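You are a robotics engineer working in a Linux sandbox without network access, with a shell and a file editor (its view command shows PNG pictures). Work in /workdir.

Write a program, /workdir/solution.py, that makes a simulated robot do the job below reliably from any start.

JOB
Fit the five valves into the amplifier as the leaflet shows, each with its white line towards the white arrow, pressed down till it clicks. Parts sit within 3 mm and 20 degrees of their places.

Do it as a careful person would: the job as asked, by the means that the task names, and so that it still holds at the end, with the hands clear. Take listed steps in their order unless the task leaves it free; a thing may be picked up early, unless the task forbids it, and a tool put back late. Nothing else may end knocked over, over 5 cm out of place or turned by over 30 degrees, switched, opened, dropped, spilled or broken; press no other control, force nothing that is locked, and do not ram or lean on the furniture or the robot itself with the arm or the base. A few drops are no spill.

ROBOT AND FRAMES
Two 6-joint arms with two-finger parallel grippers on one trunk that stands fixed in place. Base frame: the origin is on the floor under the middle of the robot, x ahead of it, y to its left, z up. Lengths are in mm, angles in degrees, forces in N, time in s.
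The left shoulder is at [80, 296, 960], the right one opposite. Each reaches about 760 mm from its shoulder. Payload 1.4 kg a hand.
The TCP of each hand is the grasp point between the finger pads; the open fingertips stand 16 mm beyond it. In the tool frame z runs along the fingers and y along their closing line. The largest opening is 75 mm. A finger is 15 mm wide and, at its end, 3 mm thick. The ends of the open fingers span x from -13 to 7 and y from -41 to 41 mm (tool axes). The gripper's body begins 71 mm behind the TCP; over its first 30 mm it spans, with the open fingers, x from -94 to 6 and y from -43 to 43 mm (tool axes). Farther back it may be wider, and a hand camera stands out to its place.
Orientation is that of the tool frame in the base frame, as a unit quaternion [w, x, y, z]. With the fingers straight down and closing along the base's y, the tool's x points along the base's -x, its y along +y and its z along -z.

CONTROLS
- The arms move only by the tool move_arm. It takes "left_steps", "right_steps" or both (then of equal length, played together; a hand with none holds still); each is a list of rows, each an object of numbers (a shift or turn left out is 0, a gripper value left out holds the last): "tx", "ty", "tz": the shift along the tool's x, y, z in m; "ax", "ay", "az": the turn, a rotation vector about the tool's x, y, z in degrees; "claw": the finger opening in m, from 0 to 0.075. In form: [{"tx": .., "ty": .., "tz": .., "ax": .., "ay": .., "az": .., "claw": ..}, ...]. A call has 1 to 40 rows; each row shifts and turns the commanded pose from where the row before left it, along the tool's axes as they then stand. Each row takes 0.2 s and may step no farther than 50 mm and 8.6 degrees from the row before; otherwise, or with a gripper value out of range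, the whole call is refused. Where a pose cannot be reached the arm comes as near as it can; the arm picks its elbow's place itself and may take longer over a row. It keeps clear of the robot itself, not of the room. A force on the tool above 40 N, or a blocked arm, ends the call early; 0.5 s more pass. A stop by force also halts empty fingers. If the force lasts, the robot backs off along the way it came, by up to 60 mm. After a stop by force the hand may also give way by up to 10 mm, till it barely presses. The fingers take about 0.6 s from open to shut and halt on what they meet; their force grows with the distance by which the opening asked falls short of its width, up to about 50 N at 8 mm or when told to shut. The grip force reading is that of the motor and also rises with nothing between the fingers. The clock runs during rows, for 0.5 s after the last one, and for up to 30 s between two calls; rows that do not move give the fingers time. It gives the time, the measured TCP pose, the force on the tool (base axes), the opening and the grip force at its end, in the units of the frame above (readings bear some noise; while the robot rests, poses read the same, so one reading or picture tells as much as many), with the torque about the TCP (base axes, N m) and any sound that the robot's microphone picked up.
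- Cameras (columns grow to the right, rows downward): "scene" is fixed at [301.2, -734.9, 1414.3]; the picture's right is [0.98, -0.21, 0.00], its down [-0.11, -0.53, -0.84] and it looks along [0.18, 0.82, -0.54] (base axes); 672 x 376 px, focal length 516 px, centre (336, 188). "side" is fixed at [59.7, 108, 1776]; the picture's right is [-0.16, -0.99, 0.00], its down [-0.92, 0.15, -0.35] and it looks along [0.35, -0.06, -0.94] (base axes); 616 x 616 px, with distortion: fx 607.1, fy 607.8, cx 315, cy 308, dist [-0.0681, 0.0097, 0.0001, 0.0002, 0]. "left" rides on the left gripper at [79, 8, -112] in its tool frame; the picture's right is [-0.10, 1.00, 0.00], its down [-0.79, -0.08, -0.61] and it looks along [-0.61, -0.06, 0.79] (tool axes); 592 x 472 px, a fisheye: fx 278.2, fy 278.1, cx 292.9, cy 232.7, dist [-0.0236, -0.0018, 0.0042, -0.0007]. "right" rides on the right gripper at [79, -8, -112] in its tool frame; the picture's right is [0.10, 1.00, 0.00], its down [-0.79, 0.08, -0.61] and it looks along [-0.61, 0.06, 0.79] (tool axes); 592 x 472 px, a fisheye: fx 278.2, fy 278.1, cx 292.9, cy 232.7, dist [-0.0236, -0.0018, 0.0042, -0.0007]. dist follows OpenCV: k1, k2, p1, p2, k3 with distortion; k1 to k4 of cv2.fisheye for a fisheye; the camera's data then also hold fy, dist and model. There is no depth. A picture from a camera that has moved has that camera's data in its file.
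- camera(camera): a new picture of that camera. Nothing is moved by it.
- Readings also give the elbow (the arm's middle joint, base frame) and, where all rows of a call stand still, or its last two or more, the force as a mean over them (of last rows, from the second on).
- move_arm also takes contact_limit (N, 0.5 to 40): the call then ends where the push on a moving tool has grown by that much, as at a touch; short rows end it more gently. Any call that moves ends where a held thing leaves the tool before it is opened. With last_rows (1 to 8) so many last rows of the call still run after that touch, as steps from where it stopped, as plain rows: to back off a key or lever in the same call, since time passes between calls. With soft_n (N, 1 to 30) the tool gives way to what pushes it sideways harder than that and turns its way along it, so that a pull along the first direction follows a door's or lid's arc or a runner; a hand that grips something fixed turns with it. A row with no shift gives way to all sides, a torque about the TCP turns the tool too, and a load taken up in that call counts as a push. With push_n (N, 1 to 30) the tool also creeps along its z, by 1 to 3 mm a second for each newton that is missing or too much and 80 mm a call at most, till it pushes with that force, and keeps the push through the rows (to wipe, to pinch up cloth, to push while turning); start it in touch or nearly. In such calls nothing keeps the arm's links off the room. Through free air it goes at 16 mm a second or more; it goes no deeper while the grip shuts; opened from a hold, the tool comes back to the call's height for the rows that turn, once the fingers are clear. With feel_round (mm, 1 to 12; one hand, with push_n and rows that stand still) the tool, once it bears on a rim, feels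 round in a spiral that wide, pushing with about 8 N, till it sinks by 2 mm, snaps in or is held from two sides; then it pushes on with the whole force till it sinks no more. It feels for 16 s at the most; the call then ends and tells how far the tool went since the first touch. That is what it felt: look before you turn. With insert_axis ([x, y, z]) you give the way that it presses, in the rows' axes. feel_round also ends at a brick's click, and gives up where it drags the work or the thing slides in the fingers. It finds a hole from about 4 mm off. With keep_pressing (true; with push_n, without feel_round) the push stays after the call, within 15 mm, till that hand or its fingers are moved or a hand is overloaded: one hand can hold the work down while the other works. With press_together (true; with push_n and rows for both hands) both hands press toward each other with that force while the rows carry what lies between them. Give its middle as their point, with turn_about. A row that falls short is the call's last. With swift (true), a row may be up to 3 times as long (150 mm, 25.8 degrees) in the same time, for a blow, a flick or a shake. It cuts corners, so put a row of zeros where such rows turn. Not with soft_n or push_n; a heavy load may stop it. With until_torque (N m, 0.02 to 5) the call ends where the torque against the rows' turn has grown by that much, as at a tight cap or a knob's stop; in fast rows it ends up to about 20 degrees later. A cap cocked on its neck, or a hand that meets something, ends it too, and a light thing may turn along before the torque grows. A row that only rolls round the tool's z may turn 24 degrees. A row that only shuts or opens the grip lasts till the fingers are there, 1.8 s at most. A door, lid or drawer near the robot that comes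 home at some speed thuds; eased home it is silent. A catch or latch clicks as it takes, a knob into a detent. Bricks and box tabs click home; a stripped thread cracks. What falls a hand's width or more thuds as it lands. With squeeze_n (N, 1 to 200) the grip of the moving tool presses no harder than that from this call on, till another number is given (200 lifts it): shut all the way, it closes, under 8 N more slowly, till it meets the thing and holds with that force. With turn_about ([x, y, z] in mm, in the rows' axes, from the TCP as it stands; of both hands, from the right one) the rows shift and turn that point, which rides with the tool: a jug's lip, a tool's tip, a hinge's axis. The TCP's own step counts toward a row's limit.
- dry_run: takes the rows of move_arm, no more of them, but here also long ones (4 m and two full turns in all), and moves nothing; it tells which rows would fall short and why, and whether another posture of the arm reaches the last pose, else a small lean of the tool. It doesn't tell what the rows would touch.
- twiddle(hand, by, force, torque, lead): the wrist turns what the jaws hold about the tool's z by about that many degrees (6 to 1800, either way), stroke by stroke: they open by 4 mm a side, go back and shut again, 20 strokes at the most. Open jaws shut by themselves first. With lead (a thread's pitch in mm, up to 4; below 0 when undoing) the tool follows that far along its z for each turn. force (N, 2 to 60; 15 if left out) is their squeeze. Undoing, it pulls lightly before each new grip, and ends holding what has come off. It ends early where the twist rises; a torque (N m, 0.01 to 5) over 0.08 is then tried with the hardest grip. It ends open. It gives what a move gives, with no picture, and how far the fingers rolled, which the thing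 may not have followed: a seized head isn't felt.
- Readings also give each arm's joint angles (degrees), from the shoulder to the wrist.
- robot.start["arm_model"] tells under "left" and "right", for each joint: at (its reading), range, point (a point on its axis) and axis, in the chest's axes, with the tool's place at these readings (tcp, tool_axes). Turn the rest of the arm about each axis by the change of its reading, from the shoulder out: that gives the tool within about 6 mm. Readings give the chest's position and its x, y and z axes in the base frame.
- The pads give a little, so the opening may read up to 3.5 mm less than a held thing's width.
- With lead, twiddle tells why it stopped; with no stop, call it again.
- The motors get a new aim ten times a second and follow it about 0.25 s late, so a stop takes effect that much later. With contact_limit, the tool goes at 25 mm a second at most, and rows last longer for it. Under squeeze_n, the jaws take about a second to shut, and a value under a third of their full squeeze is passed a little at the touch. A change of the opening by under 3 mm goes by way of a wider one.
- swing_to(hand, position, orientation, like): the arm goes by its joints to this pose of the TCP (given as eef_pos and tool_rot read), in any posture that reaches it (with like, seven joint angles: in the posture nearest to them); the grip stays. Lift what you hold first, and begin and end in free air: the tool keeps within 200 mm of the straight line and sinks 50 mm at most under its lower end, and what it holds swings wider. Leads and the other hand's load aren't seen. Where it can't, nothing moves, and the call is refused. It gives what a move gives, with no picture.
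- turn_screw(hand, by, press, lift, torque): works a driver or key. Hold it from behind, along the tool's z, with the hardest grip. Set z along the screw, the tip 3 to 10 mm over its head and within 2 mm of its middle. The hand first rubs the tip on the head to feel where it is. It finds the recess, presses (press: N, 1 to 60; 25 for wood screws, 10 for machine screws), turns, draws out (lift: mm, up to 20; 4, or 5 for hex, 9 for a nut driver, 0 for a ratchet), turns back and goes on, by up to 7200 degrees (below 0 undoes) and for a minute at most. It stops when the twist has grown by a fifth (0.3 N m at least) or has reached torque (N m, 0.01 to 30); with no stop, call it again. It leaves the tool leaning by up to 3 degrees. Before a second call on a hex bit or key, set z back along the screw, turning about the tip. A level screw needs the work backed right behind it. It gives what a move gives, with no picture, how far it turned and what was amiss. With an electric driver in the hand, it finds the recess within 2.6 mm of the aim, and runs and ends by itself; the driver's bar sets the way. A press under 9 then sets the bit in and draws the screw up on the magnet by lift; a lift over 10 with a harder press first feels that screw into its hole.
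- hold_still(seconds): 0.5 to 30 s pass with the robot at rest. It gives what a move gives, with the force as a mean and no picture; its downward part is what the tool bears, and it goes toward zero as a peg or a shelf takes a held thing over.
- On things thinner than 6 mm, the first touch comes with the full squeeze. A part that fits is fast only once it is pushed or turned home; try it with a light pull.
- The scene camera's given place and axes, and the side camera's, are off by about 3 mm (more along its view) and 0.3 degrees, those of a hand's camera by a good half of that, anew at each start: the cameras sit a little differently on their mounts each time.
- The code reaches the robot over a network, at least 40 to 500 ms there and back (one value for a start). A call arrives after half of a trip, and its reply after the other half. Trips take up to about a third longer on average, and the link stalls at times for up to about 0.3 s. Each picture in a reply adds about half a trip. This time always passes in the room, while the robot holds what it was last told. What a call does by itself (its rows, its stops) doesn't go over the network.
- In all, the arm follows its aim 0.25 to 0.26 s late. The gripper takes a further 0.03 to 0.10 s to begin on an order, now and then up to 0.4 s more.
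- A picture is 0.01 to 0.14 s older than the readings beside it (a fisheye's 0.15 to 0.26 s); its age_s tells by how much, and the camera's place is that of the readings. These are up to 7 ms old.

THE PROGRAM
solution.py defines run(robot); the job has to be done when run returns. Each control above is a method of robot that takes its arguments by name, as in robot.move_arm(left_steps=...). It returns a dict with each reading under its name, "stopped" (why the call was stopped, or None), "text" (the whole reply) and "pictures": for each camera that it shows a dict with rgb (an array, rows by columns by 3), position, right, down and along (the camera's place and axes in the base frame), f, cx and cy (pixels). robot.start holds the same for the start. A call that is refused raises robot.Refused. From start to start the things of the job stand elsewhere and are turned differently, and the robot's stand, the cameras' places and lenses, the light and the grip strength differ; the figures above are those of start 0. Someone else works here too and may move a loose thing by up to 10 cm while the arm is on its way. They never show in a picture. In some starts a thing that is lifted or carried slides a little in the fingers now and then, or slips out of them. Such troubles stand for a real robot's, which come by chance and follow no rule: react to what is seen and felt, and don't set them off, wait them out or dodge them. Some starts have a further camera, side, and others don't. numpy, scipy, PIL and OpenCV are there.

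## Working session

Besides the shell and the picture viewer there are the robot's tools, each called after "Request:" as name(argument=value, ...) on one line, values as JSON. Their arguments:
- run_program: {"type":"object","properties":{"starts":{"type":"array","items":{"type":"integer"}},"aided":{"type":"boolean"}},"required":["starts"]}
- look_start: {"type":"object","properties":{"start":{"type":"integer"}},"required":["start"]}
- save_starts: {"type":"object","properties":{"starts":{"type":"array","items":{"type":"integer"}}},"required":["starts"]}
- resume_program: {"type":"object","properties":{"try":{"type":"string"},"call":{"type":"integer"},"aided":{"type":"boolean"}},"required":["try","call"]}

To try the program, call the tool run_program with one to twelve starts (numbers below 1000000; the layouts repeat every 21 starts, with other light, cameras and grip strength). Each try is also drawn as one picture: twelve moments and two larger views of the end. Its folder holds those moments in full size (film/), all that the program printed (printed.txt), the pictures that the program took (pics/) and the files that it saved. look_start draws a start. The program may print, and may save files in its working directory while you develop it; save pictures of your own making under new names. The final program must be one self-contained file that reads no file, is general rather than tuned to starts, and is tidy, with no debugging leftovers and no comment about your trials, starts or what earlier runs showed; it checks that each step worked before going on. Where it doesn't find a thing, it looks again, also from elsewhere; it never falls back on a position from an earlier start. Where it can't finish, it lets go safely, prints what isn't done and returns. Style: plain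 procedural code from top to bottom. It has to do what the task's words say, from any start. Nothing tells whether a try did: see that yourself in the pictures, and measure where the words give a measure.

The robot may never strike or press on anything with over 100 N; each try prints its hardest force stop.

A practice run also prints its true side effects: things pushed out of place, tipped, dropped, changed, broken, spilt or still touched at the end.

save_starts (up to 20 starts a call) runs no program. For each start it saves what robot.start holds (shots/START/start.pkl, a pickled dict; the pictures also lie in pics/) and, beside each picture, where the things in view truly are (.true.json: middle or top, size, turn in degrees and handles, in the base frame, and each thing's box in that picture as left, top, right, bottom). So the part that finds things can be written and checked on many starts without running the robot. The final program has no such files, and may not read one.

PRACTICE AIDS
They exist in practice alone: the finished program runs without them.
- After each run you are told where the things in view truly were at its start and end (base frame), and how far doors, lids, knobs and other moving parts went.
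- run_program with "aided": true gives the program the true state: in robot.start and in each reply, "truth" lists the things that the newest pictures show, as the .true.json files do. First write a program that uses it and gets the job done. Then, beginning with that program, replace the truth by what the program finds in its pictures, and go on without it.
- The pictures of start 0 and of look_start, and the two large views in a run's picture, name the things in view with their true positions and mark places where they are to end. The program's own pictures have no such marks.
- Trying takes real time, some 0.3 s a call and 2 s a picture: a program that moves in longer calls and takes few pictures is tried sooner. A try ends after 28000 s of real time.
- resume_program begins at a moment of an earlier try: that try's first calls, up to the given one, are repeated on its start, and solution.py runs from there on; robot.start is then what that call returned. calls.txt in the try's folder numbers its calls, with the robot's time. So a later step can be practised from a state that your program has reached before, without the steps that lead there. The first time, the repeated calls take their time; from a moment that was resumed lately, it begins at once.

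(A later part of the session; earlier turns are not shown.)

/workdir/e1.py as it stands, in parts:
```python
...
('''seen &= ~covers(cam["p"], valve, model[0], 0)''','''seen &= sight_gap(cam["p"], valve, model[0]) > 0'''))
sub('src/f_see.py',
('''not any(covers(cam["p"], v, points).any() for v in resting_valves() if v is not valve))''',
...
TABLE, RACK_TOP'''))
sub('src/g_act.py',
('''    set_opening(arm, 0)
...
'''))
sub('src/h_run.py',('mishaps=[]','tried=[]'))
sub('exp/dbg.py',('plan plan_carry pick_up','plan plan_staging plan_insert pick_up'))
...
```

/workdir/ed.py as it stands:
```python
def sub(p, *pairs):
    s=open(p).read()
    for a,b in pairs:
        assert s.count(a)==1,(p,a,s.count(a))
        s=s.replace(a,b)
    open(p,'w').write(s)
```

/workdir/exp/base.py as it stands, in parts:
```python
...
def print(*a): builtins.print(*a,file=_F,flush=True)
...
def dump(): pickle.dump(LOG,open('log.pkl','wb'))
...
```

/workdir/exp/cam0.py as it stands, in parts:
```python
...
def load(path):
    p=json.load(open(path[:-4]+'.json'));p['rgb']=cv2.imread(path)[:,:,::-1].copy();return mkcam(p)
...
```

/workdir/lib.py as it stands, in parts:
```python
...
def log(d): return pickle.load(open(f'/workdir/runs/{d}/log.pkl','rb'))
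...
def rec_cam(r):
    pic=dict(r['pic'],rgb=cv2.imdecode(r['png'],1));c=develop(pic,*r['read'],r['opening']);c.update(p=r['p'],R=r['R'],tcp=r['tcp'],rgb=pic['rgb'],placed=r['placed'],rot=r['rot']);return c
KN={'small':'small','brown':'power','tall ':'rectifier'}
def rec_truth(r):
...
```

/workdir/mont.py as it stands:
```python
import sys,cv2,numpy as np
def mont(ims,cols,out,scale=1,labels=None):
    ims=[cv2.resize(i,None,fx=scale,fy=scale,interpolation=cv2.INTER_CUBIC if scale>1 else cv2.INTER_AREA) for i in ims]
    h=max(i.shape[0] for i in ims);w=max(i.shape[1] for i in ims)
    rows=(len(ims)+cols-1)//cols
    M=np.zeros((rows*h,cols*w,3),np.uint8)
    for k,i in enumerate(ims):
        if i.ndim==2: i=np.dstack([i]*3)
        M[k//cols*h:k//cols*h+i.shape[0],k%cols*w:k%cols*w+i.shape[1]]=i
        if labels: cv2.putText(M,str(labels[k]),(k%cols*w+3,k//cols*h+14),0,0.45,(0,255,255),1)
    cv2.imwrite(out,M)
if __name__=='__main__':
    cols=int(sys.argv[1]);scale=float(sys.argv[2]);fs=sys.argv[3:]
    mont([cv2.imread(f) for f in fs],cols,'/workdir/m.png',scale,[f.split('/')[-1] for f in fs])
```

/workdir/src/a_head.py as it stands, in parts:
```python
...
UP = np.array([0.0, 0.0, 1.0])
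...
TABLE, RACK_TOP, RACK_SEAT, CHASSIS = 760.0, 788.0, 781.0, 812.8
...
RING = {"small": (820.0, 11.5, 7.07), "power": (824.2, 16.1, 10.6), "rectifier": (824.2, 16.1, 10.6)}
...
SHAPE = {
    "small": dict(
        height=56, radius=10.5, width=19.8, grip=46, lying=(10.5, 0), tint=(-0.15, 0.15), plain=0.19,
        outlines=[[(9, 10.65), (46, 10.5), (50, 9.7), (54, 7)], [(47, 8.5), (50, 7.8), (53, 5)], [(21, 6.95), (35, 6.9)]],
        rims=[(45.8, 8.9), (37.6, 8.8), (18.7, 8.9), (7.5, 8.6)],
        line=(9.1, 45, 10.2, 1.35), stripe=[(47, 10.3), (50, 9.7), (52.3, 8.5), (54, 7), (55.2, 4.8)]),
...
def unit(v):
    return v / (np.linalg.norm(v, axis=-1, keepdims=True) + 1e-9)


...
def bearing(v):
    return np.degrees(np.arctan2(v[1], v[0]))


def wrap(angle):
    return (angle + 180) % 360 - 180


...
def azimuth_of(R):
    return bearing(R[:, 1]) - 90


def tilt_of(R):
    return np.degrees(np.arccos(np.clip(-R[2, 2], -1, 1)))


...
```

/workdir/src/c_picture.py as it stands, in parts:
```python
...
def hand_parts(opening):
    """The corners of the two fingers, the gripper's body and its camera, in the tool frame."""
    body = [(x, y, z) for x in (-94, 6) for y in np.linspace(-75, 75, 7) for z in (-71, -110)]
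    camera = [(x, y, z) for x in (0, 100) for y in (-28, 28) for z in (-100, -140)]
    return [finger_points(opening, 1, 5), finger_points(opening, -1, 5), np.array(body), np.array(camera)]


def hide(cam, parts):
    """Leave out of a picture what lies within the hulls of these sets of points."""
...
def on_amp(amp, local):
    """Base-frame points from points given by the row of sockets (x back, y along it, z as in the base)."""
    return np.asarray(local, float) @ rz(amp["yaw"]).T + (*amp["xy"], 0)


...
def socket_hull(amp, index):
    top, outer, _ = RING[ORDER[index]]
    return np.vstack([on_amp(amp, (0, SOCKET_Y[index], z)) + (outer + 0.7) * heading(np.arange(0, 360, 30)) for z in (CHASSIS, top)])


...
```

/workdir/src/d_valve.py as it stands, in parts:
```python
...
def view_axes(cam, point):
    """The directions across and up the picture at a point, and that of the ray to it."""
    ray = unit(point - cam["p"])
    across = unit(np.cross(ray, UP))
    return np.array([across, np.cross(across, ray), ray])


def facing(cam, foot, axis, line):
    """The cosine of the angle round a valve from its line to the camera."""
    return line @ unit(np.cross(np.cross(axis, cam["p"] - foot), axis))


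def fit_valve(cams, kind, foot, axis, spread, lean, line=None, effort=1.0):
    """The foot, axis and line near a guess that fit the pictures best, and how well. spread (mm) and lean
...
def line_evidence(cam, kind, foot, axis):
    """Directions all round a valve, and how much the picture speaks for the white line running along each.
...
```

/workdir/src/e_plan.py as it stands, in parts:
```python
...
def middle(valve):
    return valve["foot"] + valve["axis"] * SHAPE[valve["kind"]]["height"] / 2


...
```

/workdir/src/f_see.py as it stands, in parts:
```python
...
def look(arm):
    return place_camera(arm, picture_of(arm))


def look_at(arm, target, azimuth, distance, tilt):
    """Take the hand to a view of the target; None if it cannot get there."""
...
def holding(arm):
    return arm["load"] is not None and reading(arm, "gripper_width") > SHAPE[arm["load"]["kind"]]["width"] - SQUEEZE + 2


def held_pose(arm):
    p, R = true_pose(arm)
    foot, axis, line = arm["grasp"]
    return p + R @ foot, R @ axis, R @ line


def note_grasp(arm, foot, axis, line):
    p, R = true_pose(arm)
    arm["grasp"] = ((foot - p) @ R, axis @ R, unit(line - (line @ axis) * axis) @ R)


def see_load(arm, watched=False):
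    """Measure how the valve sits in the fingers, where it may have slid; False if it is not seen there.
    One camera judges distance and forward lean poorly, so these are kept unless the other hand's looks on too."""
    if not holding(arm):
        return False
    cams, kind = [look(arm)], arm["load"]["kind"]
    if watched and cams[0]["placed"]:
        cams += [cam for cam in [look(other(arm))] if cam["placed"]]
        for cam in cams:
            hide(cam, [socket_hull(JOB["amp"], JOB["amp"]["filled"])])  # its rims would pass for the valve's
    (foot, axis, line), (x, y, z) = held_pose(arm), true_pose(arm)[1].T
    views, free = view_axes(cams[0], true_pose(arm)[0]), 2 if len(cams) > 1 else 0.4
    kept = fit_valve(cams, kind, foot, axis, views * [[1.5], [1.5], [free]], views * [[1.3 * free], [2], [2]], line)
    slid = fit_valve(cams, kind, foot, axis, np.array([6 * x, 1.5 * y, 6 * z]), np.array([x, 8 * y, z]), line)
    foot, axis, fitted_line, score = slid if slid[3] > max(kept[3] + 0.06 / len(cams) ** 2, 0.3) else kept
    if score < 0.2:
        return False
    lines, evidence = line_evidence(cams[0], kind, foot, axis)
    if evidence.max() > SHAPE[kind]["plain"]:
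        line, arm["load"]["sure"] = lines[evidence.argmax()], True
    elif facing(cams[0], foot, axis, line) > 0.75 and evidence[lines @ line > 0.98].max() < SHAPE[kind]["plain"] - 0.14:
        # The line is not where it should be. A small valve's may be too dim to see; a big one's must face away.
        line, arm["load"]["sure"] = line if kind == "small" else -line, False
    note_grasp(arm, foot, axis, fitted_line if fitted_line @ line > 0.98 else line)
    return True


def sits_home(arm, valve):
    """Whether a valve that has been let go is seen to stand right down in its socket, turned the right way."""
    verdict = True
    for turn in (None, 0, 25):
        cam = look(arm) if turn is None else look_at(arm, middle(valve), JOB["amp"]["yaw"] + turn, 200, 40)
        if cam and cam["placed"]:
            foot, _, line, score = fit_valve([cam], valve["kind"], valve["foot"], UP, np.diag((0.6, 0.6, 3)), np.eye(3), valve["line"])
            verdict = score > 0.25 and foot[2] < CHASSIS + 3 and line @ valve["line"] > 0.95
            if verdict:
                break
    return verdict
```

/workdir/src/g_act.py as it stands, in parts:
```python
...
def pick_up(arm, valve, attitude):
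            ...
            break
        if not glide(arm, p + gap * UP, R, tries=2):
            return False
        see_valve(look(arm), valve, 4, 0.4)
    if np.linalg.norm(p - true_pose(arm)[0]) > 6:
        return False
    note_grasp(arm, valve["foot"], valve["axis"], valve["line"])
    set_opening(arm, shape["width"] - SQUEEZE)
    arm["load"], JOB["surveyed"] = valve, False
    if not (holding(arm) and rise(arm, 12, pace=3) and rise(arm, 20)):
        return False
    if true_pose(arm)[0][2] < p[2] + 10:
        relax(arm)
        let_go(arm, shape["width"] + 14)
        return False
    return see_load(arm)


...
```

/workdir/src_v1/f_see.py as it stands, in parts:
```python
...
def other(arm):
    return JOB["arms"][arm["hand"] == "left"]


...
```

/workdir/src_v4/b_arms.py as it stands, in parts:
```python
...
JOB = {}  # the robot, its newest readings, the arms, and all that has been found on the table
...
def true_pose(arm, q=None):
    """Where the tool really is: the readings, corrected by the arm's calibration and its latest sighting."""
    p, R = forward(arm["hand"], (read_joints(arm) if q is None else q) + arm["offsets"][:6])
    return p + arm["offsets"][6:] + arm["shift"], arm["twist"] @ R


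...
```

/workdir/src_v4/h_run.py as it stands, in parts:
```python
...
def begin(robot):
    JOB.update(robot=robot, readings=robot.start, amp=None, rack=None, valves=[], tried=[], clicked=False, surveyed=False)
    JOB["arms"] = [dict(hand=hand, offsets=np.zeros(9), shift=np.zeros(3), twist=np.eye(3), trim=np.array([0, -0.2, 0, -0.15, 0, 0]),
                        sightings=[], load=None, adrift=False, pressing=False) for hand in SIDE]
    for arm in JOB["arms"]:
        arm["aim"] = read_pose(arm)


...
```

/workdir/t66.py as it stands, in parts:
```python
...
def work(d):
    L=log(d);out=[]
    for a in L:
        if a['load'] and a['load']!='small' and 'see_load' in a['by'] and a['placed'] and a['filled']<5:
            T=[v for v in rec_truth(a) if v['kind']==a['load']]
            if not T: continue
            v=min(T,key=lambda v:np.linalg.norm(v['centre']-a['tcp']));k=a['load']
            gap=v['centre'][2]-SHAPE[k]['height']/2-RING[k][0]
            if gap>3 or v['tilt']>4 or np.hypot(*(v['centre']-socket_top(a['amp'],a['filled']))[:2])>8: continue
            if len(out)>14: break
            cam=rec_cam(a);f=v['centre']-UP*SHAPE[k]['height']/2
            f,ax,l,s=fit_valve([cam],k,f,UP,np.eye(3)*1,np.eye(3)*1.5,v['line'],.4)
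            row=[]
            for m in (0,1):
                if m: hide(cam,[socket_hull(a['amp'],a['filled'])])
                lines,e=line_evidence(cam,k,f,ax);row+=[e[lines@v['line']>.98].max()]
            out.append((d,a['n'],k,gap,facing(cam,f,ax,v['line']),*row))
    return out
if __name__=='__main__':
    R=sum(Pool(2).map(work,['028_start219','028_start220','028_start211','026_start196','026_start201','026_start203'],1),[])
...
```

View /workdir/m.png

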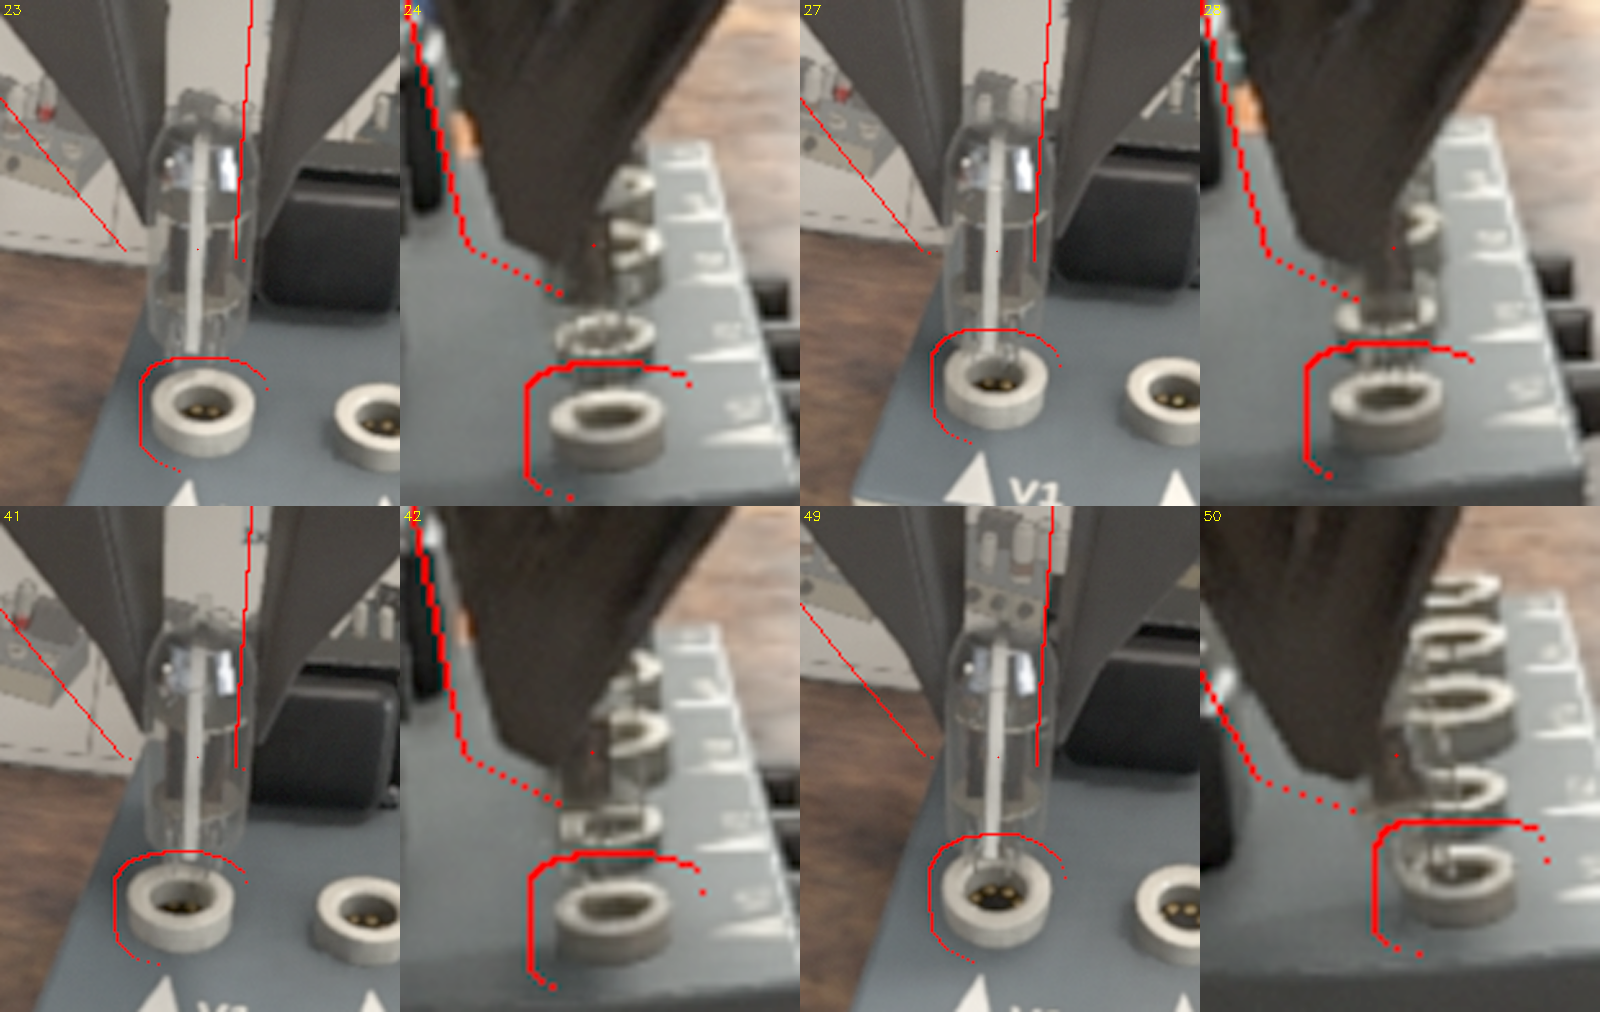

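```bash
cd /workdir && cat > t70.py <<'E'
from lib import *
from multiprocessing import Pool
import os
def seqs(d,kinds):
    L=log(d);S=[];cur=None
    for a,b in zip(L,L[1:]):
        if a['load'] in kinds and not b['load'] and a['hand']!=b['hand'] and 'see_load' in b['by'] and a['placed'] and b['placed'] and a['filled']<5:
            if cur is None or a['n']-cur[-1][0]['n']>4 or a['filled']!=cur[-1][0]['filled']: cur=[];S.append(cur)
            cur.append((a,b))
    return S
def cams_of(a,b):
    A,B=rec_cam(a),rec_cam(b);parts=[p@a['rot'].T+a['tcp'] for p in hand_parts(a['opening'])]
    hide(B,[p for p in parts if ((p-B['p'])@B['R'][:,2]).min()>0]);return A,B
def masked(cams,a):
    M=[dict(c) for c in cams]
    for c in M: hide(c,[socket_hull(a['amp'],a['filled'])])
    return M
def fits(cams,k,f,ax,l,a,free=2):
    V=view_axes(cams[0],a['tcp']);return fit_valve(cams,k,f,ax,V*[[1.5],[1.5],[free]],V*[[1.3*free],[2],[2]],l)
def slide(cams,k,f,ax,l,a):
    x,y,z=a['rot'].T;return fit_valve(cams,k,f,ax,np.array([6*x,1.5*y,6*z]),np.array([x,8*y,z]),l)
def step(var,st,cams,M,a):
    k=a['load'];f,ax,l=st['g'];f=a['tcp']+a['rot']@f;ax=a['rot']@ax;l=a['rot']@l
    kc=M if var['mk'] else cams
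    kept=fits(kc,k,f,ax,l,a);ref=kept[3]
    sl=slide(M if var['ms'] else cams,k,f,ax,l,a)
    if var['ms']!=var['mk']: ref=fit_valve(M,k,kept[0],kept[1],np.eye(3)*.5,np.eye(3)*.5,kept[2],.25)[3]
    s=sl[3]>max(ref+var['margin'],.3)
    F,A,Ln,sc=sl if s else kept
    st['n']=1 if s else min(st['n']+1,var['cap']);w=1/st['n']
    F=f+w*(F-f);A=unit(ax+w*(A-ax));Ln=unit(l+w*(Ln-l)) if Ln@l>.98 else l;Ln=unit(Ln-(Ln@A)*A)
    st['g']=((F-a['tcp'])@a['rot'],A@a['rot'],Ln@a['rot']);return F,A,s,sc
VARS=dict(v4=dict(mk=0,ms=0,margin=.015,cap=1),mask=dict(mk=1,ms=1,margin=.015,cap=1),mix=dict(mk=0,ms=1,margin=.03,cap=1),mixavg=dict(mk=0,ms=1,margin=.03,cap=4),maskavg=dict(mk=1,ms=1,margin=.03,cap=4))
def work(arg):
    d,kinds,names=arg;out=[]
    for S in seqs(d,kinds):
        st={v:dict(g=S[0][0]['grasp'],n=0) for v in names}
        for i,(a,b) in enumerate(S[:22]):
            T=[v for v in rec_truth(a) if v['kind']==a['load']]
            if not T: continue
            v=min(T,key=lambda v:np.linalg.norm(v['centre']-a['tcp']));cams=cams_of(a,b);M=masked(cams,a);row={}
            for n in names:
                F,A,s,sc=step(VARS[n],st[n],cams,M,a);row[n]=[*(F+A*SHAPE[a['load']]['height']/2-v['centre']),np.degrees(np.arccos(A[2]))-v['tilt'],s,sc]
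            out.append(dict(d=d,n=a['n'],i=i,k=a['load'],gap=v['centre'][2]-SHAPE[a['load']]['height']/2-RING[a['load']][0],row=row))
    return out
def report(R,names):
    np.set_printoptions(precision=2)
    for n in names:
        A=np.array([r['row'][n] for r in R if r['gap']<10]);e=np.linalg.norm(A[:,:3]-np.median(A[:,:3],0),axis=1)
        print(n.ljust(8),len(A),'med',np.median(A[:,:4],0),'pct50/90/97 ',np.percentile(e,(50,90,97)),'>3:',(e>3).sum(),'>6:',(e>6).sum(),'tilt rms %.1f'%np.sqrt((A[:,3]**2).mean()),'slid',int(A[:,4].sum()))
if __name__=='__main__':
    names=list(VARS);t=time.time()
    R=sum(Pool(2).map(work,[(d,('small',),names) for d in sorted(os.listdir('runs')) if d[:3] in('026','028')],1),[]);pickle.dump(R,open('t70.pkl','wb'));report(R,names);print(time.time()-t)
E
OMP_NUM_THREADS=1 python3 t70.py
```

```text
Still running in the background as job /tmp/bash_jobs.1000/d2f151404d51 (pid 9144).
```

```bash
cat /tmp/bash_jobs.1000/d2f151404d51/std*; cd /workdir; python3 - <<'E'
from lib import *
R=pickle.load(open('t70.pkl','rb'))
from collections import defaultdict
for n in R[0]['row']:
    bad=defaultdict(list)
    for r in R:
        x=r['row'][n];e=np.linalg.norm(np.array(x[:3])-(.7,-.1,-.6))
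        if e>3 or x[4]: bad[r['d'][-3:]].append('%d:%.0f%s'%(r['n'],e,'S' if x[4] else ''))
    print(n,dict(bad))
E
```

```text
v4       261 med [ 0.78  0.06 -0.59 -0.3 ] pct50/90/97  [ 0.97 11.11 19.33] >3: 55 >6: 45 tilt rms 2.8 slid 18
mask     261 med [ 0.96  0.1  -0.44  0.2 ] pct50/90/97  [ 0.89  5.16 22.79] >3: 40 >6: 26 tilt rms 3.3 slid 5
mix      261 med [ 0.79  0.08 -0.45 -0.23] pct50/90/97  [ 0.88  3.4  23.74] >3: 29 >6: 17 tilt rms 2.4 slid 4
mixavg   261 med [ 0.63  0.05 -0.4  -0.43] pct50/90/97  [ 0.87  1.87 20.04] >3: 16 >6: 15 tilt rms 2.3 slid 9
maskavg  261 med [ 0.89  0.08 -0.58 -0.27] pct50/90/97  [0.83 1.73 4.33] >3: 12 >6: 6 tilt rms 2.1 slid 5
835.8555207252502
v4 {'196': ['29:6S', '31:3', '46:16S', '48:13'], '198': ['95:9S', '97:11S', '99:11', '101:11', '103:11', '105:11', '107:12', '109:12', '111:11', '113:11', '115:10', '117:10', '119:10', '121:10', '123:10'], '201': ['43:6S', '53:4', '59:17S', '61:1S'], '203': ['39:7S'], '209': ['98:5'], '210': ['27:4', '37:7S', '39:4S', '41:6', '43:9', '45:11', '47:14', '49:17', '51:20', '53:21', '55:23', '57:30S', '59:36', '61:30', '63:28', '94:6S', '141:4'], '211': ['31:6S', '33:7', '35:7', '37:7', '39:7', '41:7', '45:4S'], '216': ['38:16S', '40:21', '42:16', '44:19', '46:18', '48:0S', '56:5'], '220': ['77:3S'], '221': ['62:3S'], '226': ['26:6S']}
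mask {'198': ['99:5', '101:5', '103:5', '105:4', '107:4', '109:5', '111:5', '113:5', '115:4', '117:5', '119:28S', '121:26', '123:26'], '209': ['45:4', '71:4', '98:5'], '210': ['27:5S', '29:1S', '39:3', '41:6', '43:9', '45:12', '47:14', '49:18S', '51:20', '53:23', '55:23', '57:23', '59:29', '61:25', '63:23'], '211': ['21:9S', '23:11', '25:16', '27:13', '29:16', '31:15', '33:14', '35:14', '37:16', '39:14', '41:14', '45:10', '47:1S', '49:1S']}
mix {'196': ['31:3', '48:0S'], '198': ['99:4', '101:4', '109:3', '115:26S', '117:28', '119:28', '121:25', '123:26'], '201': ['53:4'], '202': ['45:1S'], '209': ['98:5'], '210': ['27:4', '39:4', '41:6', '43:9', '45:11', '47:14', '49:17', '51:20', '53:22', '55:23', '57:23', '59:29', '61:29', '63:27', '141:4'], '211': ['45:4', '47:4S'], '216': ['56:5'], '219': ['46:1S']}
mixavg {'196': ['48:0S'], '198': ['115:26S', '117:27', '119:28', '121:27', '123:26'], '202': ['45:1S'], '203': ['39:2S'], '209': ['98:5'], '210': ['47:15S', '49:16', '51:17', '53:18', '55:20', '57:20', '59:27', '61:22', '63:23'], '211': ['47:4S', '55:9S', '57:1S'], '219': ['46:1S'], '220': ['77:1S']}
maskavg {'198': ['109:3', '111:4', '113:4', '115:26S', '117:28', '119:28', '121:27', '123:26'], '209': ['71:4', '98:5'], '210': ['27:5S', '59:6'], '211': ['47:4S', '55:9S', '57:1S']}
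```

```bash
cd /workdir && cat > t71.py <<'E'
from lib import *
import os
for d in sorted(os.listdir('runs')):
    if d[:3] not in ('025','026','027','028'): continue
    try: L=log(d)
    except Exception: continue
    prev=None
    for a in L:
        if not a['load']:
            if prev and a['hand']==prev[0]['hand']: prev=None
            continue
        T=[v for v in rec_truth(a) if v['kind']==a['load']]
        if not T: continue
        v=min(T,key=lambda v:np.linalg.norm(v['centre']-a['tcp']));g=(v['centre']-a['tcp'])@a['rot']
        ang=tilt_of(a['rot'])
        if prev and prev[0]['placed'] and a['placed']:
            dg=g-prev[1]
            if np.linalg.norm(dg)>3: print(d[-12:],a['n'],a['load'][:3],'g',prev[1],'dg',dg,'tilt',prev[2],v['tilt'],'dtooltilt %.0f'%(ang-prev[3]),'z',[t['foot_top_z'][0] for t in a['truth'] if np.linalg.norm(on_amp(a['amp'],np.array(t['centre'])-(*a['trueamp'],0))-v['centre'])<1],'w %.1f'%a['opening'])
        prev=(a,g,v['tilt'],ang)
E
OMP_NUM_THREADS=1 python3 t71.py | head -70
```

```text
025_start170 115 rec g [16.5 14.  30.4] dg [-1.9  5.   4. ] tilt 3 2 dtooltilt 2 z [759.0] w 41.1
025_start170 123 rec g [14.6 19.  34.3] dg [ -6.8 -21.9  -7.7] tilt 2 2 dtooltilt -11 z [786.0] w 41.2
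025_start172 74 pow g [19.5 -0.3 29. ] dg [-3.9  2.  -2.2] tilt 1 1 dtooltilt -7 z [791.0] w 27.9
025_start172 119 pow g [16.5  0.6 28. ] dg [-0.9  0.6 -3.4] tilt 2 0 dtooltilt 1 z [850.0] w 27.9
025_start179 151 pow g [18.  -1.3 27.1] dg [-1.2  2.6 -7.2] tilt 1 1 dtooltilt 1 z [847.0] w 27.3
025_start179 182 pow g [21.2  1.3 29.5] dg [-2.4  0.8 -8.7] tilt 1 1 dtooltilt 1 z [848.0] w 27.5
025_start186 150 sma g [17.3 -2.  13. ] dg [-0.3 -2.   2.7] tilt 2 2 dtooltilt -0 z [786.0] w 19.4
026_start186 67 pow g [18.1 -5.  26.7] dg [ 0.1  3.8 -3. ] tilt 0 1 dtooltilt 0 z [856.0] w 27.5
026_start186 99 pow g [18.5 -1.5 27.2] dg [-1.9 -0.7 -4.6] tilt 0 0 dtooltilt -0 z [847.0] w 27.0
026_start196 140 rec g [11.3 -2.1 18.4] dg [-0.8  1.5 -3. ] tilt 2 2 dtooltilt -1 z [846.0] w 41.1
026_start198 141 sma g [10.7 -1.5 18.3] dg [ 0.   0.9 -2.9] tilt 1 1 dtooltilt -1 z [843.0] w 19.6
026_start201 96 pow g [16.6 -1.  27.5] dg [-4.1 -0.   0.4] tilt 2 1 dtooltilt -10 z [791.0] w 27.7
026_start203 81 pow g [20.6  0.3 26.7] dg [-2.9 -4.9  7.2] tilt 2 2 dtooltilt -18 z [791.0] w 26.9
026_start203 83 pow g [17.6 -4.6 33.8] dg [ -1.5   6.3 -14.7] tilt 2 3 dtooltilt 3 z [851.0] w 26.9
026_start209 39 sma g [10.1  0.5 18.9] dg [-0.4  0.5 -3.1] tilt 0 1 dtooltilt -1 z [843.0] w 19.6
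026_start209 143 pow g [18.6 -0.6 25.2] dg [-4.9  1.9  2.8] tilt 2 0 dtooltilt -10 z [789.0] w 27.4
026_start209 145 pow g [13.7  1.3 28.1] dg [ 0.   0.2 -4. ] tilt 0 0 dtooltilt -1 z [847.0] w 27.4
028_start210 59 sma g [ 9.1 -0.9 13.7] dg [2.6 0.9 8.6] tilt 9 10 dtooltilt -0 z [811.0] w 20.1
028_start210 61 sma g [11.8 -0.  22.3] dg [-3.6 -0.3 -7.9] tilt 10 9 dtooltilt 0 z [811.0] w 20.1
028_start210 164 pow g [14.8  2.2 24.7] dg [ 0.9 -2.2 -4.3] tilt 0 2 dtooltilt 2 z [849.0] w 27.0
028_start211 213 pow g [11.7 -1.4 33. ] dg [ 4.3  0.9 -7.1] tilt 1 2 dtooltilt 0 z [848.0] w 27.3
028_start211 276 pow g [ 7.9 -0.7 31.7] dg [ 2.3 -0.2 -4.7] tilt 1 1 dtooltilt 1 z [850.0] w 27.5
028_start211 281 pow g [11.2 -0.6 26.9] dg [-5.3  0.7  1.6] tilt 0 1 dtooltilt 4 z [787.0] w 27.5
028_start211 399 pow g [10.2  0.3 26. ] dg [-4.2 -2.6  4.5] tilt 1 2 dtooltilt 2 z [786.0] w 27.4
028_start211 479 rec g [10.2 -1.5 16.9] dg [-4.  -0.7  6.1] tilt 1 1 dtooltilt 1 z [786.0] w 41.4
028_start211 545 rec g [11.2 -1.2 18.9] dg [-11.1   4.1   7.6] tilt 0 2 dtooltilt 2 z [787.0] w 40.6
028_start211 546 rec g [ 0.   3.  26.5] dg [-3.3  0.6  3. ] tilt 2 0 dtooltilt -1 z [775.0] w 40.6
028_start211 561 rec g [ 6.1 -0.2 24.3] dg [ 5.5  0.1 -6.4] tilt 1 1 dtooltilt -1 z [850.0] w 41.3
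028_start212 512 rec g [11.5 -0.7 18. ] dg [-1.  -0.2  4.7] tilt 3 2 dtooltilt -9 z [788.0] w 40.4
028_start212 549 rec g [10.1  0.4 18.1] dg [-2.  -1.8  4.3] tilt 1 1 dtooltilt -3 z [782.0] w 40.7
028_start212 564 rec g [17.3  0.3 17.1] dg [-5.1 -7.7  8.6] tilt 1 2 dtooltilt -2 z [780.0] w 40.9
028_start212 620 rec g [13.2  2.2 14.7] dg [-2.1 -0.8  5.3] tilt 3 4 dtooltilt 1 z [815.0] w 40.7
028_start213 131 pow g [15.6  0.3 22.1] dg [-0.7 -2.4  2.8] tilt 2 29 dtooltilt -3 z [811.0] w 27.9
028_start215 141 pow g [ 4.7  2.1 35.4] dg [  7.3  -2.1 -10.7] tilt 2 1 dtooltilt 1 z [846.0] w 27.2
028_start215 146 pow g [12.   0.8 23.9] dg [-1.2 -0.4  5.5] tilt 0 1 dtooltilt 1 z [788.0] w 27.5
028_start215 352 pow g [13.6  1.6 27.9] dg [-1.2 -0.9  4.4] tilt 1 2 dtooltilt 1 z [789.0] w 27.5
028_start215 399 pow g [ 6.9  0.8 29.6] dg [ 1.3 -0.6 -4.1] tilt 1 1 dtooltilt 1 z [846.0] w 27.6
028_start215 402 pow g [ 8.1  0.3 25.3] dg [-2.8  0.4  5. ] tilt 1 1 dtooltilt 0 z [787.0] w 27.6
028_start219 178 rec g [19.8 10.5 18.1] dg [-1.2  3.4  5. ] tilt 4 2 dtooltilt 4 z [768.0] w 41.3
028_start220 246 pow g [21.9  0.7 21.7] dg [ 3.1  0.6 -3.7] tilt 2 26 dtooltilt -0 z [812.0] w 27.2
028_start226 56 pow g [15.5  0.6 35.3] dg [ 3.  -0.  -0.6] tilt 0 1 dtooltilt -1 z [847.0] w 27.6
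028_start228 75 pow g [18.8 -0.3 24.9] dg [ 0.2 -0.3 -3.7] tilt 0 1 dtooltilt 1 z [852.0] w 27.1
028_start228 263 pow g [19.4 -0.5 18.8] dg [ 2.5  1.3 -5.8] tilt 2 35 dtooltilt -3 z [810.0] w 27.4
028_start228 265 pow g [21.9  0.8 13. ] dg [ 0.6 -0.6 -4.9] tilt 35 44 dtooltilt -1 z [809.0] w 27.2
028_start228 299 pow g [20.1 -2.1 24.2] dg [-0.8  3.  -2.9] tilt 1 2 dtooltilt 1 z [846.0] w 27.6
028_start230 68 pow g [16.8  2.1 25.6] dg [-2.6 -4.1  3.6] tilt 1 2 dtooltilt -12 z [788.0] w 27.8
028_start230 70 pow g [14.2 -2.1 29.2] dg [-1.8  2.4 -3.7] tilt 2 1 dtooltilt 1 z [848.0] w 27.8
028_start230 144 pow g [19.1 -0.8 26.6] dg [1.2 3.  2.1] tilt 3 2 dtooltilt 0 z [772.0] w 27.7
028_start230 159 pow g [16.4 -1.1 22.8] dg [ 0.6 -0.7  3.6] tilt 1 2 dtooltilt -1 z [787.0] w 27.0
028_start230 175 pow g [ 8.1 -1.9 30.5] dg [ 0.7  1.2 -4.2] tilt 1 1 dtooltilt -0 z [854.0] w 27.3
028_start230 180 pow g [ 8.9 -0.7 26.1] dg [-3.4 -0.6  5.7] tilt 1 1 dtooltilt 1 z [785.0] w 27.3
028_start230 356 pow g [20.  -1.7 20.7] dg [ 1.1 -3.   6.9] tilt 12 3 dtooltilt 6 z [781.0] w 27.6
028_start230 372 pow g [16.1 -1.6 29.6] dg [-0.3 -0.2 -5.9] tilt 1 1 dtooltilt -1 z [847.0] w 27.8
028_start230 392 pow g [14.8 -1.9 28.6] dg [-1.8  0.9 -2.5] tilt 1 0 dtooltilt 2 z [848.0] w 27.5
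```

```bash
cd /workdir && cat > t72.py <<'E'
from t70 import *
def step(var,st,cams,M,a,cache):
    k=a['load'];f,ax,l=st['g'];f=a['tcp']+a['rot']@f;ax=a['rot']@ax;l=a['rot']@l;h=SHAPE[k]['height']/2
    kept=fits(M[:1],k,f,ax,l,a,.4);sl=slide(M[:1],k,f,ax,l,a)
    s=sl[3]>max(kept[3]+.06,.3);gain=sl[3]-kept[3]
    F,A,Ln,sc=sl if s else kept
    V=view_axes(cams[0],a['tcp']);mv=np.linalg.norm(V[:2]@(F+h*A-f-h*ax))
    if s or mv>1.5: st['h']=[]
    else: F,A=f,ax
    F,A,Ln,sc=fits(M if var['mk'] else cams,k,F,A,Ln,a)
    raw=F+h*A
    st['h'].append(np.array([(F+h*A-a['tcp'])@a['rot'],A@a['rot'],Ln@a['rot']]))
    c,A,Ln=np.median(st['h'],0);A=unit(A);Ln=unit(Ln-(Ln@A)*A);st['g']=(c-h*A,A,Ln)
    return a['tcp']+a['rot']@(c-h*A),a['rot']@A,s,sc,mv,gain,raw
VARS=dict(med=dict(mk=0),medmask=dict(mk=1))
def work(arg):
    d,kinds,names=arg;out=[]
    for S in seqs(d,kinds):
        st={v:dict(g=S[0][0]['grasp'],h=[]) for v in names}
        for i,(a,b) in enumerate(S[:22]):
            T=[v for v in rec_truth(a) if v['kind']==a['load']]
            if not T: continue
            v=min(T,key=lambda v:np.linalg.norm(v['centre']-a['tcp']));cams=cams_of(a,b);M=masked(cams,a);row={}
            for n in names:
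                F,A,s,sc,mv,gain,raw=step(VARS[n],st[n],cams,M,a,None);row[n]=[*(F+A*SHAPE[a['load']]['height']/2-v['centre']),np.degrees(np.arccos(A[2]))-v['tilt'],s,sc,mv,gain,*(raw-v['centre'])]
            w=v['centre']-b['p']
            out.append(dict(d=d,n=a['n'],i=i,k=a['load'],az=azimuth_of(a['rot']),waz=bearing(w),wel=np.degrees(np.arcsin(-unit(w)[2])),filled=a['filled'],gap=v['centre'][2]-SHAPE[a['load']]['height']/2-RING[a['load']][0],row=row))
    return out
if __name__=='__main__':
    names=list(VARS);t=time.time()
    R=sum(Pool(2).map(work,[(d,('small',),names) for d in sorted(os.listdir('runs')) if d[:3] in('026','028')],1),[]);pickle.dump(R,open('t72.pkl','wb'));report(R,names);print(time.time()-t)
E
OMP_NUM_THREADS=1 python3 t72.py
```

```text
med      261 med [ 0.75  0.04 -0.48 -0.3 ] pct50/90/97  [0.79 1.37 1.89] >3: 3 >6: 3 tilt rms 1.6 slid 4
medmask  261 med [ 0.86  0.08 -0.58 -0.18] pct50/90/97  [0.83 1.42 3.51] >3: 10 >6: 3 tilt rms 1.6 slid 2
344.0662508010864
```

```bash
cd /workdir; python3 - <<'E'
from lib import *
R=pickle.load(open('t72.pkl','rb'))
from collections import defaultdict
for n in R[0]['row']:
    bad=defaultdict(list)
    for r in R:
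        x=r['row'][n];e=np.linalg.norm(np.array(x[:3])-(.7,-.1,-.6))
        if e>2.5 or x[4] or x[6]>1.5: bad[r['d'][-3:]].append('%d/%d:e%.0f mv%.1f g%.2f gap%.0f%s'%(r['n'],r['i'],e,x[6],x[7],r['gap'],'S' if x[4] else ''))
    print(n,dict(bad))
S=[]
for r in R:
    if r['i']==0: S.append([])
    S[-1].append(r)
for s in sorted(S,key=lambda s:abs(s[0]['waz'])):
    raw=np.array([r['row']['med'][8:] for r in s])-(.7,-.1,-.6);m=np.array([r['row']['med'][:3] for r in s])-(.7,-.1,-.6)
    print(s[0]['d'][-3:],'V%d'%(s[0]['filled']+1),len(s),'az %.0f waz %.0f el %.0f'%(s[0]['az'],s[0]['waz'],s[0]['wel']),'raw %.1f'%np.sqrt((raw**2).sum(1).mean()),'med %.1f'%np.sqrt((m**2).sum(1).mean()),end=' | ' if S.index(s)%2 else '\n')
E
```

```text
med {'198': ['91/0:e2 mv2.4 g0.06 gap23S', '111/10:e2 mv1.6 g0.06 gap-6', '113/11:e3 mv0.2 g0.04 gap-6', '115/12:e2 mv1.7 g0.03 gap-6', '119/14:e20 mv2.4 g0.08 gap-6S', '121/15:e26 mv1.2 g0.08 gap-6S', '123/16:e26 mv0.6 g0.00 gap-6', '149/4:e1 mv0.4 g0.07 gap0S'], '209': ['98/0:e5 mv0.3 g0.01 gap25'], '210': ['59/19:e1 mv4.2 g0.00 gap-8', '61/20:e1 mv4.5 g0.01 gap-8', '102/7:e1 mv1.7 g0.05 gap8'], '221': ['25/3:e1 mv1.5 g0.07 gap1S']}
medmask {'198': ['91/0:e2 mv2.4 g0.06 gap23S', '103/6:e3 mv0.3 g-0.00 gap-6', '105/7:e3 mv2.1 g0.05 gap-6', '107/8:e4 mv0.1 g0.03 gap-6', '109/9:e4 mv0.6 g0.03 gap-6', '111/10:e5 mv0.8 g0.06 gap-6', '113/11:e5 mv0.8 g0.03 gap-6', '115/12:e5 mv0.8 g0.02 gap-6', '117/13:e5 mv1.7 g0.03 gap-6', '119/14:e22 mv3.4 g0.07 gap-6S', '121/15:e25 mv0.7 g0.10 gap-6S', '123/16:e26 mv0.5 g0.00 gap-6'], '209': ['98/0:e5 mv0.3 g0.01 gap25'], '210': ['59/19:e2 mv4.1 g0.00 gap-8', '61/20:e1 mv4.4 g0.02 gap-8']}
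202 V2 6 az 45 waz -26 el 18 raw 1.3 med 0.8 | 203 V2 3 az -37 waz 34 el 20 raw 1.7 med 1.3
221 V1 4 az 48 waz -44 el 26 raw 1.0 med 0.9
198 V2 13 az 16 waz -44 el 20 raw 0.8 med 0.8
172 V2 17 az 7 waz -45 el 20 raw 0.9 med 1.0 | 228 V2 8 az 5 waz -46 el 12 raw 0.9 med 0.8 | 211 V2 6 az -45 waz 47 el 19 raw 0.9 med 0.9 | 186 V2 3 az 13 waz -47 el 20 raw 0.7 med 0.6
210 V2 10 az 8 waz -48 el 12 raw 1.6 med 1.1 | 196 V1 5 az 7 waz -50 el 19 raw 2.0 med 1.6 | 210 V1 9 az 19 waz -51 el 18 raw 0.7 med 0.6
215 V2 4 az 41 waz -51 el 26 raw 1.2 med 1.1 | 230 V2 4 az 9 waz -51 el 19 raw 0.7 med 0.8 | 172 V2 3 az 20 waz -51 el 19 raw 0.7 med 0.9
201 V2 21 az 42 waz -52 el 26 raw 1.5 med 1.0 | 221 V2 10 az -0 waz -52 el 19 raw 0.7 med 0.6 | 220 V2 11 az 10 waz -52 el 20 raw 1.4 med 1.1 | 215 V1 4 az 2 waz -56 el 20 raw 1.4 med 1.3
196 V2 4 az -35 waz 57 el 20 raw 2.0 med 1.7
213 V2 9 az 5 waz -57 el 18 raw 1.0 med 0.7 | 208 V1 3 az 14 waz -57 el 21 raw 0.9 med 0.8 | 213 V1 4 az -14 waz 58 el 18 raw 0.6 med 0.7
202 V1 3 az 32 waz -58 el 20 raw 0.5 med 0.6
197 V2 4 az 1 waz -60 el 18 raw 0.6 med 0.7
219 V2 3 az 1 waz -60 el 20 raw 0.8 med 0.8 | 186 V1 3 az 11 waz -61 el 19 raw 0.8 med 0.5 | 209 V2 2 az -10 waz -63 el 19 raw 1.1 med 0.9
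206 V1 4 az 27 waz -64 el 20 raw 0.7 med 0.6 | 208 V2 3 az -7 waz 65 el 20 raw 1.0 med 1.0
197 V1 2 az 27 waz -65 el 20 raw 1.1 med 1.1 | 220 V1 9 az 6 waz -66 el 19 raw 1.6 med 1.4
228 V1 3 az 5 waz -67 el 20 raw 1.3 med 0.8
205 V2 10 az -3 waz 68 el 18 raw 1.1 med 0.9
226 V2 5 az -3 waz 69 el 20 raw 1.1 med 1.2 | 198 V2 17 az -2 waz 70 el 19 raw 10.4 med 10.3 | 206 V2 5 az -20 waz 72 el 26 raw 0.9 med 0.8
209 V1 1 az -18 waz -75 el 22 raw 0.6 med 0.6
212 V2 6 az 3 waz 75 el 19 raw 1.2 med 1.2 | 230 V1 3 az -5 waz -75 el 19 raw 0.6 med 0.6
209 V1 3 az -4 waz -76 el 18 raw 1.0 med 0.9 | 212 V1 4 az -12 waz 79 el 18 raw 1.1 med 1.0
216 V2 16 az -13 waz 79 el 19 raw 1.7 med 0.8 | 216 V1 3 az 9 waz 80 el 18 raw 1.3 med 1.5
172 V1 4 az 12 waz -80 el 19 raw 0.7 med 0.7
209 V1 3 az 8 waz -84 el 17 raw 3.2 med 3.4 | 198 V1 1 az 2 waz -84 el 14 raw 1.7 med 1.7
226 V1 5 az -5 waz 87 el 18 raw 1.3 med 1.1
198 V1 18 az -4 waz 87 el 15 raw 1.2 med 1.0 | 205 V1 4 az -4 waz 87 el 16 raw 0.7 med 0.5 | 211 V1 19 az 5 waz -87 el 17 raw 1.2 med 0.7
219 V1 5 az -4 waz 88 el 17 raw 0.9 med 0.8
210 V1 22 az 3 waz -89 el 19 raw 2.1 med 0.8 | 
```

```bash
cd /workdir && cat ed.py && python3 - <<'E'
import re
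s=open('src/f_see.py').read()
a=s.index('def see_load');
new='''def see_load(arm, watched=False):
    """Measure how the valve sits in the fingers, where it may have slid; False if it is not seen there. One camera
    judges distance and forward lean poorly, so at the socket the other hand's looks on, and the fits are pooled."""
    if not holding(arm):
        return False
    cam, kind, shape = look(arm), arm["load"]["kind"], SHAPE[arm["load"]["kind"]]
    (foot0, axis0, line0), (p, R) = held_pose(arm), true_pose(arm)
    views, masked = view_axes(cam, p), dict(cam)
    if watched:
        hide(masked, [socket_hull(JOB["amp"], JOB["amp"]["filled"])])  # its rims would pass for the valve's
    kept = fit_valve([masked], kind, foot0, axis0, views * [[1.5], [1.5], [0.4]], views * [[0.5], [2], [2]], line0)
    slid = fit_valve([masked], kind, foot0, axis0, R.T * [[6], [1.5], [6]], R.T * [[1], [8], [1]], line0)
    foot, axis, line, score = slid if slid[3] > max(kept[3] + 0.05 + np.linalg.norm(slid[0] - foot0) / 250, 0.3) else kept
    if score < 0.2:
        return False
    lines, evidence = line_evidence(cam, kind, foot, axis)
    if evidence.max() > shape["plain"]:
        line, arm["load"]["sure"] = line if lines[evidence.argmax()] @ line > 0.98 else lines[evidence.argmax()], True
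    elif facing(cam, foot, axis, line) > 0.75 and evidence[lines @ line > 0.98].max() < shape["plain"] - 0.14:
        # The line is not where it should be. A small valve's may be too dim to see; a big one's must face away.
        line, arm["load"]["sure"] = line if kind == "small" else -line, False
    shift = views[:2] @ (foot - foot0 + shape["height"] / 2 * (axis - axis0))
    if np.linalg.norm(shift) > 1.5 or line @ line0 < 0.98:
        arm["fits"] = []
    cams = [cam, look(other(arm))] if watched and cam["placed"] else []
    if cams and cams[1]["placed"]:
        foot, axis, line, _ = fit_valve(cams, kind, foot, axis, views * [[1.5], [1.5], [2]], views * [[2.6], [2], [2]], line)
        arm["fits"] = arm["fits"][-POOL:] + [np.array([foot - p, axis, line]) @ R]
        foot, axis, line = np.median(arm["fits"], 0) @ R.T + [p, 0 * p, 0 * p]
    note_grasp(arm, foot, unit(axis), line)
    return True


def sits_home(arm, valve):
    """Whether a valve that has clicked and been let go still stands right down in its socket, turned the right way."""
    kind, verdict = valve["kind"], True
    for turn in (None, 0, 25):
        cam = look(arm) if turn is None else look_at(arm, middle(valve), JOB["amp"]["yaw"] + turn, 200, 40)
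        if cam and cam["placed"]:
            foot, axis, _, score = fit_valve([cam], kind, valve["foot"], UP, np.diag((0.6, 0.6, 3)), np.eye(3), valve["line"])
            lines, evidence = line_evidence(cam, kind, foot, axis)
            turned = lines[evidence.argmax()] @ valve["line"] < 0.95 if evidence.max() > SHAPE[kind]["plain"] else kind != "small"
            verdict = score > 0.25 and foot[2] < CHASSIS + 3 and not turned
            if verdict:
                break
    return verdict
'''
open('src/f_see.py','w').write(s[:a]+new)
from ed import sub
sub('src/g_act.py',('''    arm["load"], JOB["surveyed"] = valve, False
''','''    arm["load"], arm["fits"], JOB["surveyed"] = valve, [], False
'''))
sub('src/h_run.py',('sightings=[], load=None,','sightings=[], load=None, fits=[],'))
E
cat > t73.py <<'E'
from t70 import *
import lib
G=vars(lib)
def work(arg):
    d,kinds,pools,mx=arg;out=[]
    for S in seqs(d,kinds):
        arms={n:dict(hand='x',grasp=S[0][0]['grasp'],fits=[],load=dict(kind=S[0][0]['load'],sure=True)) for n in pools}
        for i,(a,b) in enumerate(S[:mx]):
            T=[v for v in rec_truth(a) if v['kind']==a['load']]
            if not T: continue
            v=min(T,key=lambda v:np.linalg.norm(v['centre']-a['tcp']));cams=cams_of(a,b);row={}
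            G.update(holding=lambda arm:True,look=lambda arm:cams[arm is None],other=lambda arm:None,true_pose=lambda arm:(a['tcp'],a['rot']));JOB['amp']=a['amp']
            for n in pools:
                G['POOL']=n;arm=arms[n]
                if i==0 and held_pose(arm)[2]@v['line']<0: f,ax,l=arm['grasp'];arm['grasp']=(f,ax,-l)
                ok=see_load(arm,True);F,A,Ln=held_pose(arm)
                row[n]=[*(F+A*SHAPE[a['load']]['height']/2-v['centre']),np.degrees(np.arccos(A[2]))-v['tilt'],len(arm['fits'])<=1 and i>0,wrap(bearing(Ln)-bearing(v['line'])),ok,arm['load']['sure']]
            out.append(dict(d=d,n=a['n'],i=i,k=a['load'],gap=v['centre'][2]-SHAPE[a['load']]['height']/2-RING[a['load']][0],row=row))
    return out
def rep(R,pools):
    np.set_printoptions(precision=2)
    for n in pools:
        A=np.array([r['row'][n] for r in R if r['gap']<10],float);e=np.linalg.norm(A[:,:3]-np.median(A[:,:3],0),axis=1)
        print(n,len(A),'med',np.median(A[:,:4],0),'pct',np.percentile(e,(50,90,97)),'>3:',(e>3).sum(),'tilt rms %.1f'%np.sqrt((A[:,3]**2).mean()),'resets',int(A[:,4].sum()),'line rms %.1f max %.0f'%(A[:,5].std(),abs(A[:,5]).max()),'fail',int((A[:,6]==0).sum()),'unsure',int((A[:,7]==0).sum()))
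        print('  ',[(r['d'][-3:],r['n'],r['i'],round(r['gap']),round(x,1),round(y[5])) for r,x,y in zip([r for r in R if r['gap']<10],e,A) if x>2.7 or abs(y[5])>8 or not y[6] or not y[7]][:30])
if __name__=='__main__':
    P=Pool(2);D=sorted(os.listdir('runs'))
    R=sum(P.map(work,[(d,('small',),(4,8),22) for d in D if d[:3] in('026','028')],1),[]);rep(R,(4,8))
    R=sum(P.map(work,[(d,('power','rectifier'),(8,),10) for d in D if d[:3] in('026',)],1),[]);rep(R,(8,))
E
OMP_NUM_THREADS=1 python3 t73.py 2>&1 | sed -E 's/np\.(int|float)64//g'
```

```text
def sub(p, *pairs):
    s=open(p).read()
    for a,b in pairs:
        assert s.count(a)==1,(p,a,s.count(a))
        s=s.replace(a,b)
    open(p,'w').write(s)
4 261 med [ 0.74  0.03 -0.5  -0.36] pct [0.86 1.49 3.77] >3: 11 tilt rms 1.4 resets 10 line rms 9.0 max 56 fail 0 unsure 15
   [('198', 95, 2, 1, (1.3), -43), ('198', 97, 3, -7, (1.1), -43), ('198', 99, 4, -6, (0.9), -28), ('198', 101, 5, -6, (3.1), -9), ('198', 103, 6, -6, (3.6), -9), ('198', 105, 7, -6, (4.5), -8), ('198', 107, 8, -6, (3.2), -7), ('198', 109, 9, -6, (1.5), 10), ('198', 111, 10, -6, (25.2), 37), ('198', 113, 11, -6, (26.1), 39), ('198', 115, 12, -6, (27.0), 42), ('198', 117, 13, -6, (29.0), 44), ('198', 119, 14, -6, (29.1), 46), ('198', 121, 15, -6, (26.0), 52), ('198', 123, 16, -6, (26.2), 56), ('209', 45, 2, -7, (0.6), 18), ('209', 71, 0, -7, (1.2), 32)]
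8 261 med [ 0.68  0.02 -0.52 -0.43] pct [0.83 1.43 3.82] >3: 11 tilt rms 1.4 resets 10 line rms 9.0 max 56 fail 0 unsure 15
   [('198', 95, 2, 1, (1.3), -43), ('198', 97, 3, -7, (1.1), -43), ('198', 99, 4, -6, (0.8), -28), ('198', 101, 5, -6, (3.1), -9), ('198', 103, 6, -6, (3.6), -9), ('198', 105, 7, -6, (4.5), -8), ('198', 107, 8, -6, (3.2), -7), ('198', 109, 9, -6, (1.5), 10), ('198', 111, 10, -6, (25.3), 37), ('198', 113, 11, -6, (26.2), 39), ('198', 115, 12, -6, (27.1), 42), ('198', 117, 13, -6, (29.0), 44), ('198', 119, 14, -6, (29.1), 46), ('198', 121, 15, -6, (26.0), 52), ('198', 123, 16, -6, (26.2), 56), ('209', 45, 2, -7, (0.6), 18), ('209', 71, 0, -7, (1.2), 32)]
8 130 med [ 1.06 -0.   -1.05 -0.73] pct [0.74 1.34 1.77] >3: 0 tilt rms 1.1 resets 1 line rms 0.7 max 2 fail 0 unsure 0
   []
```

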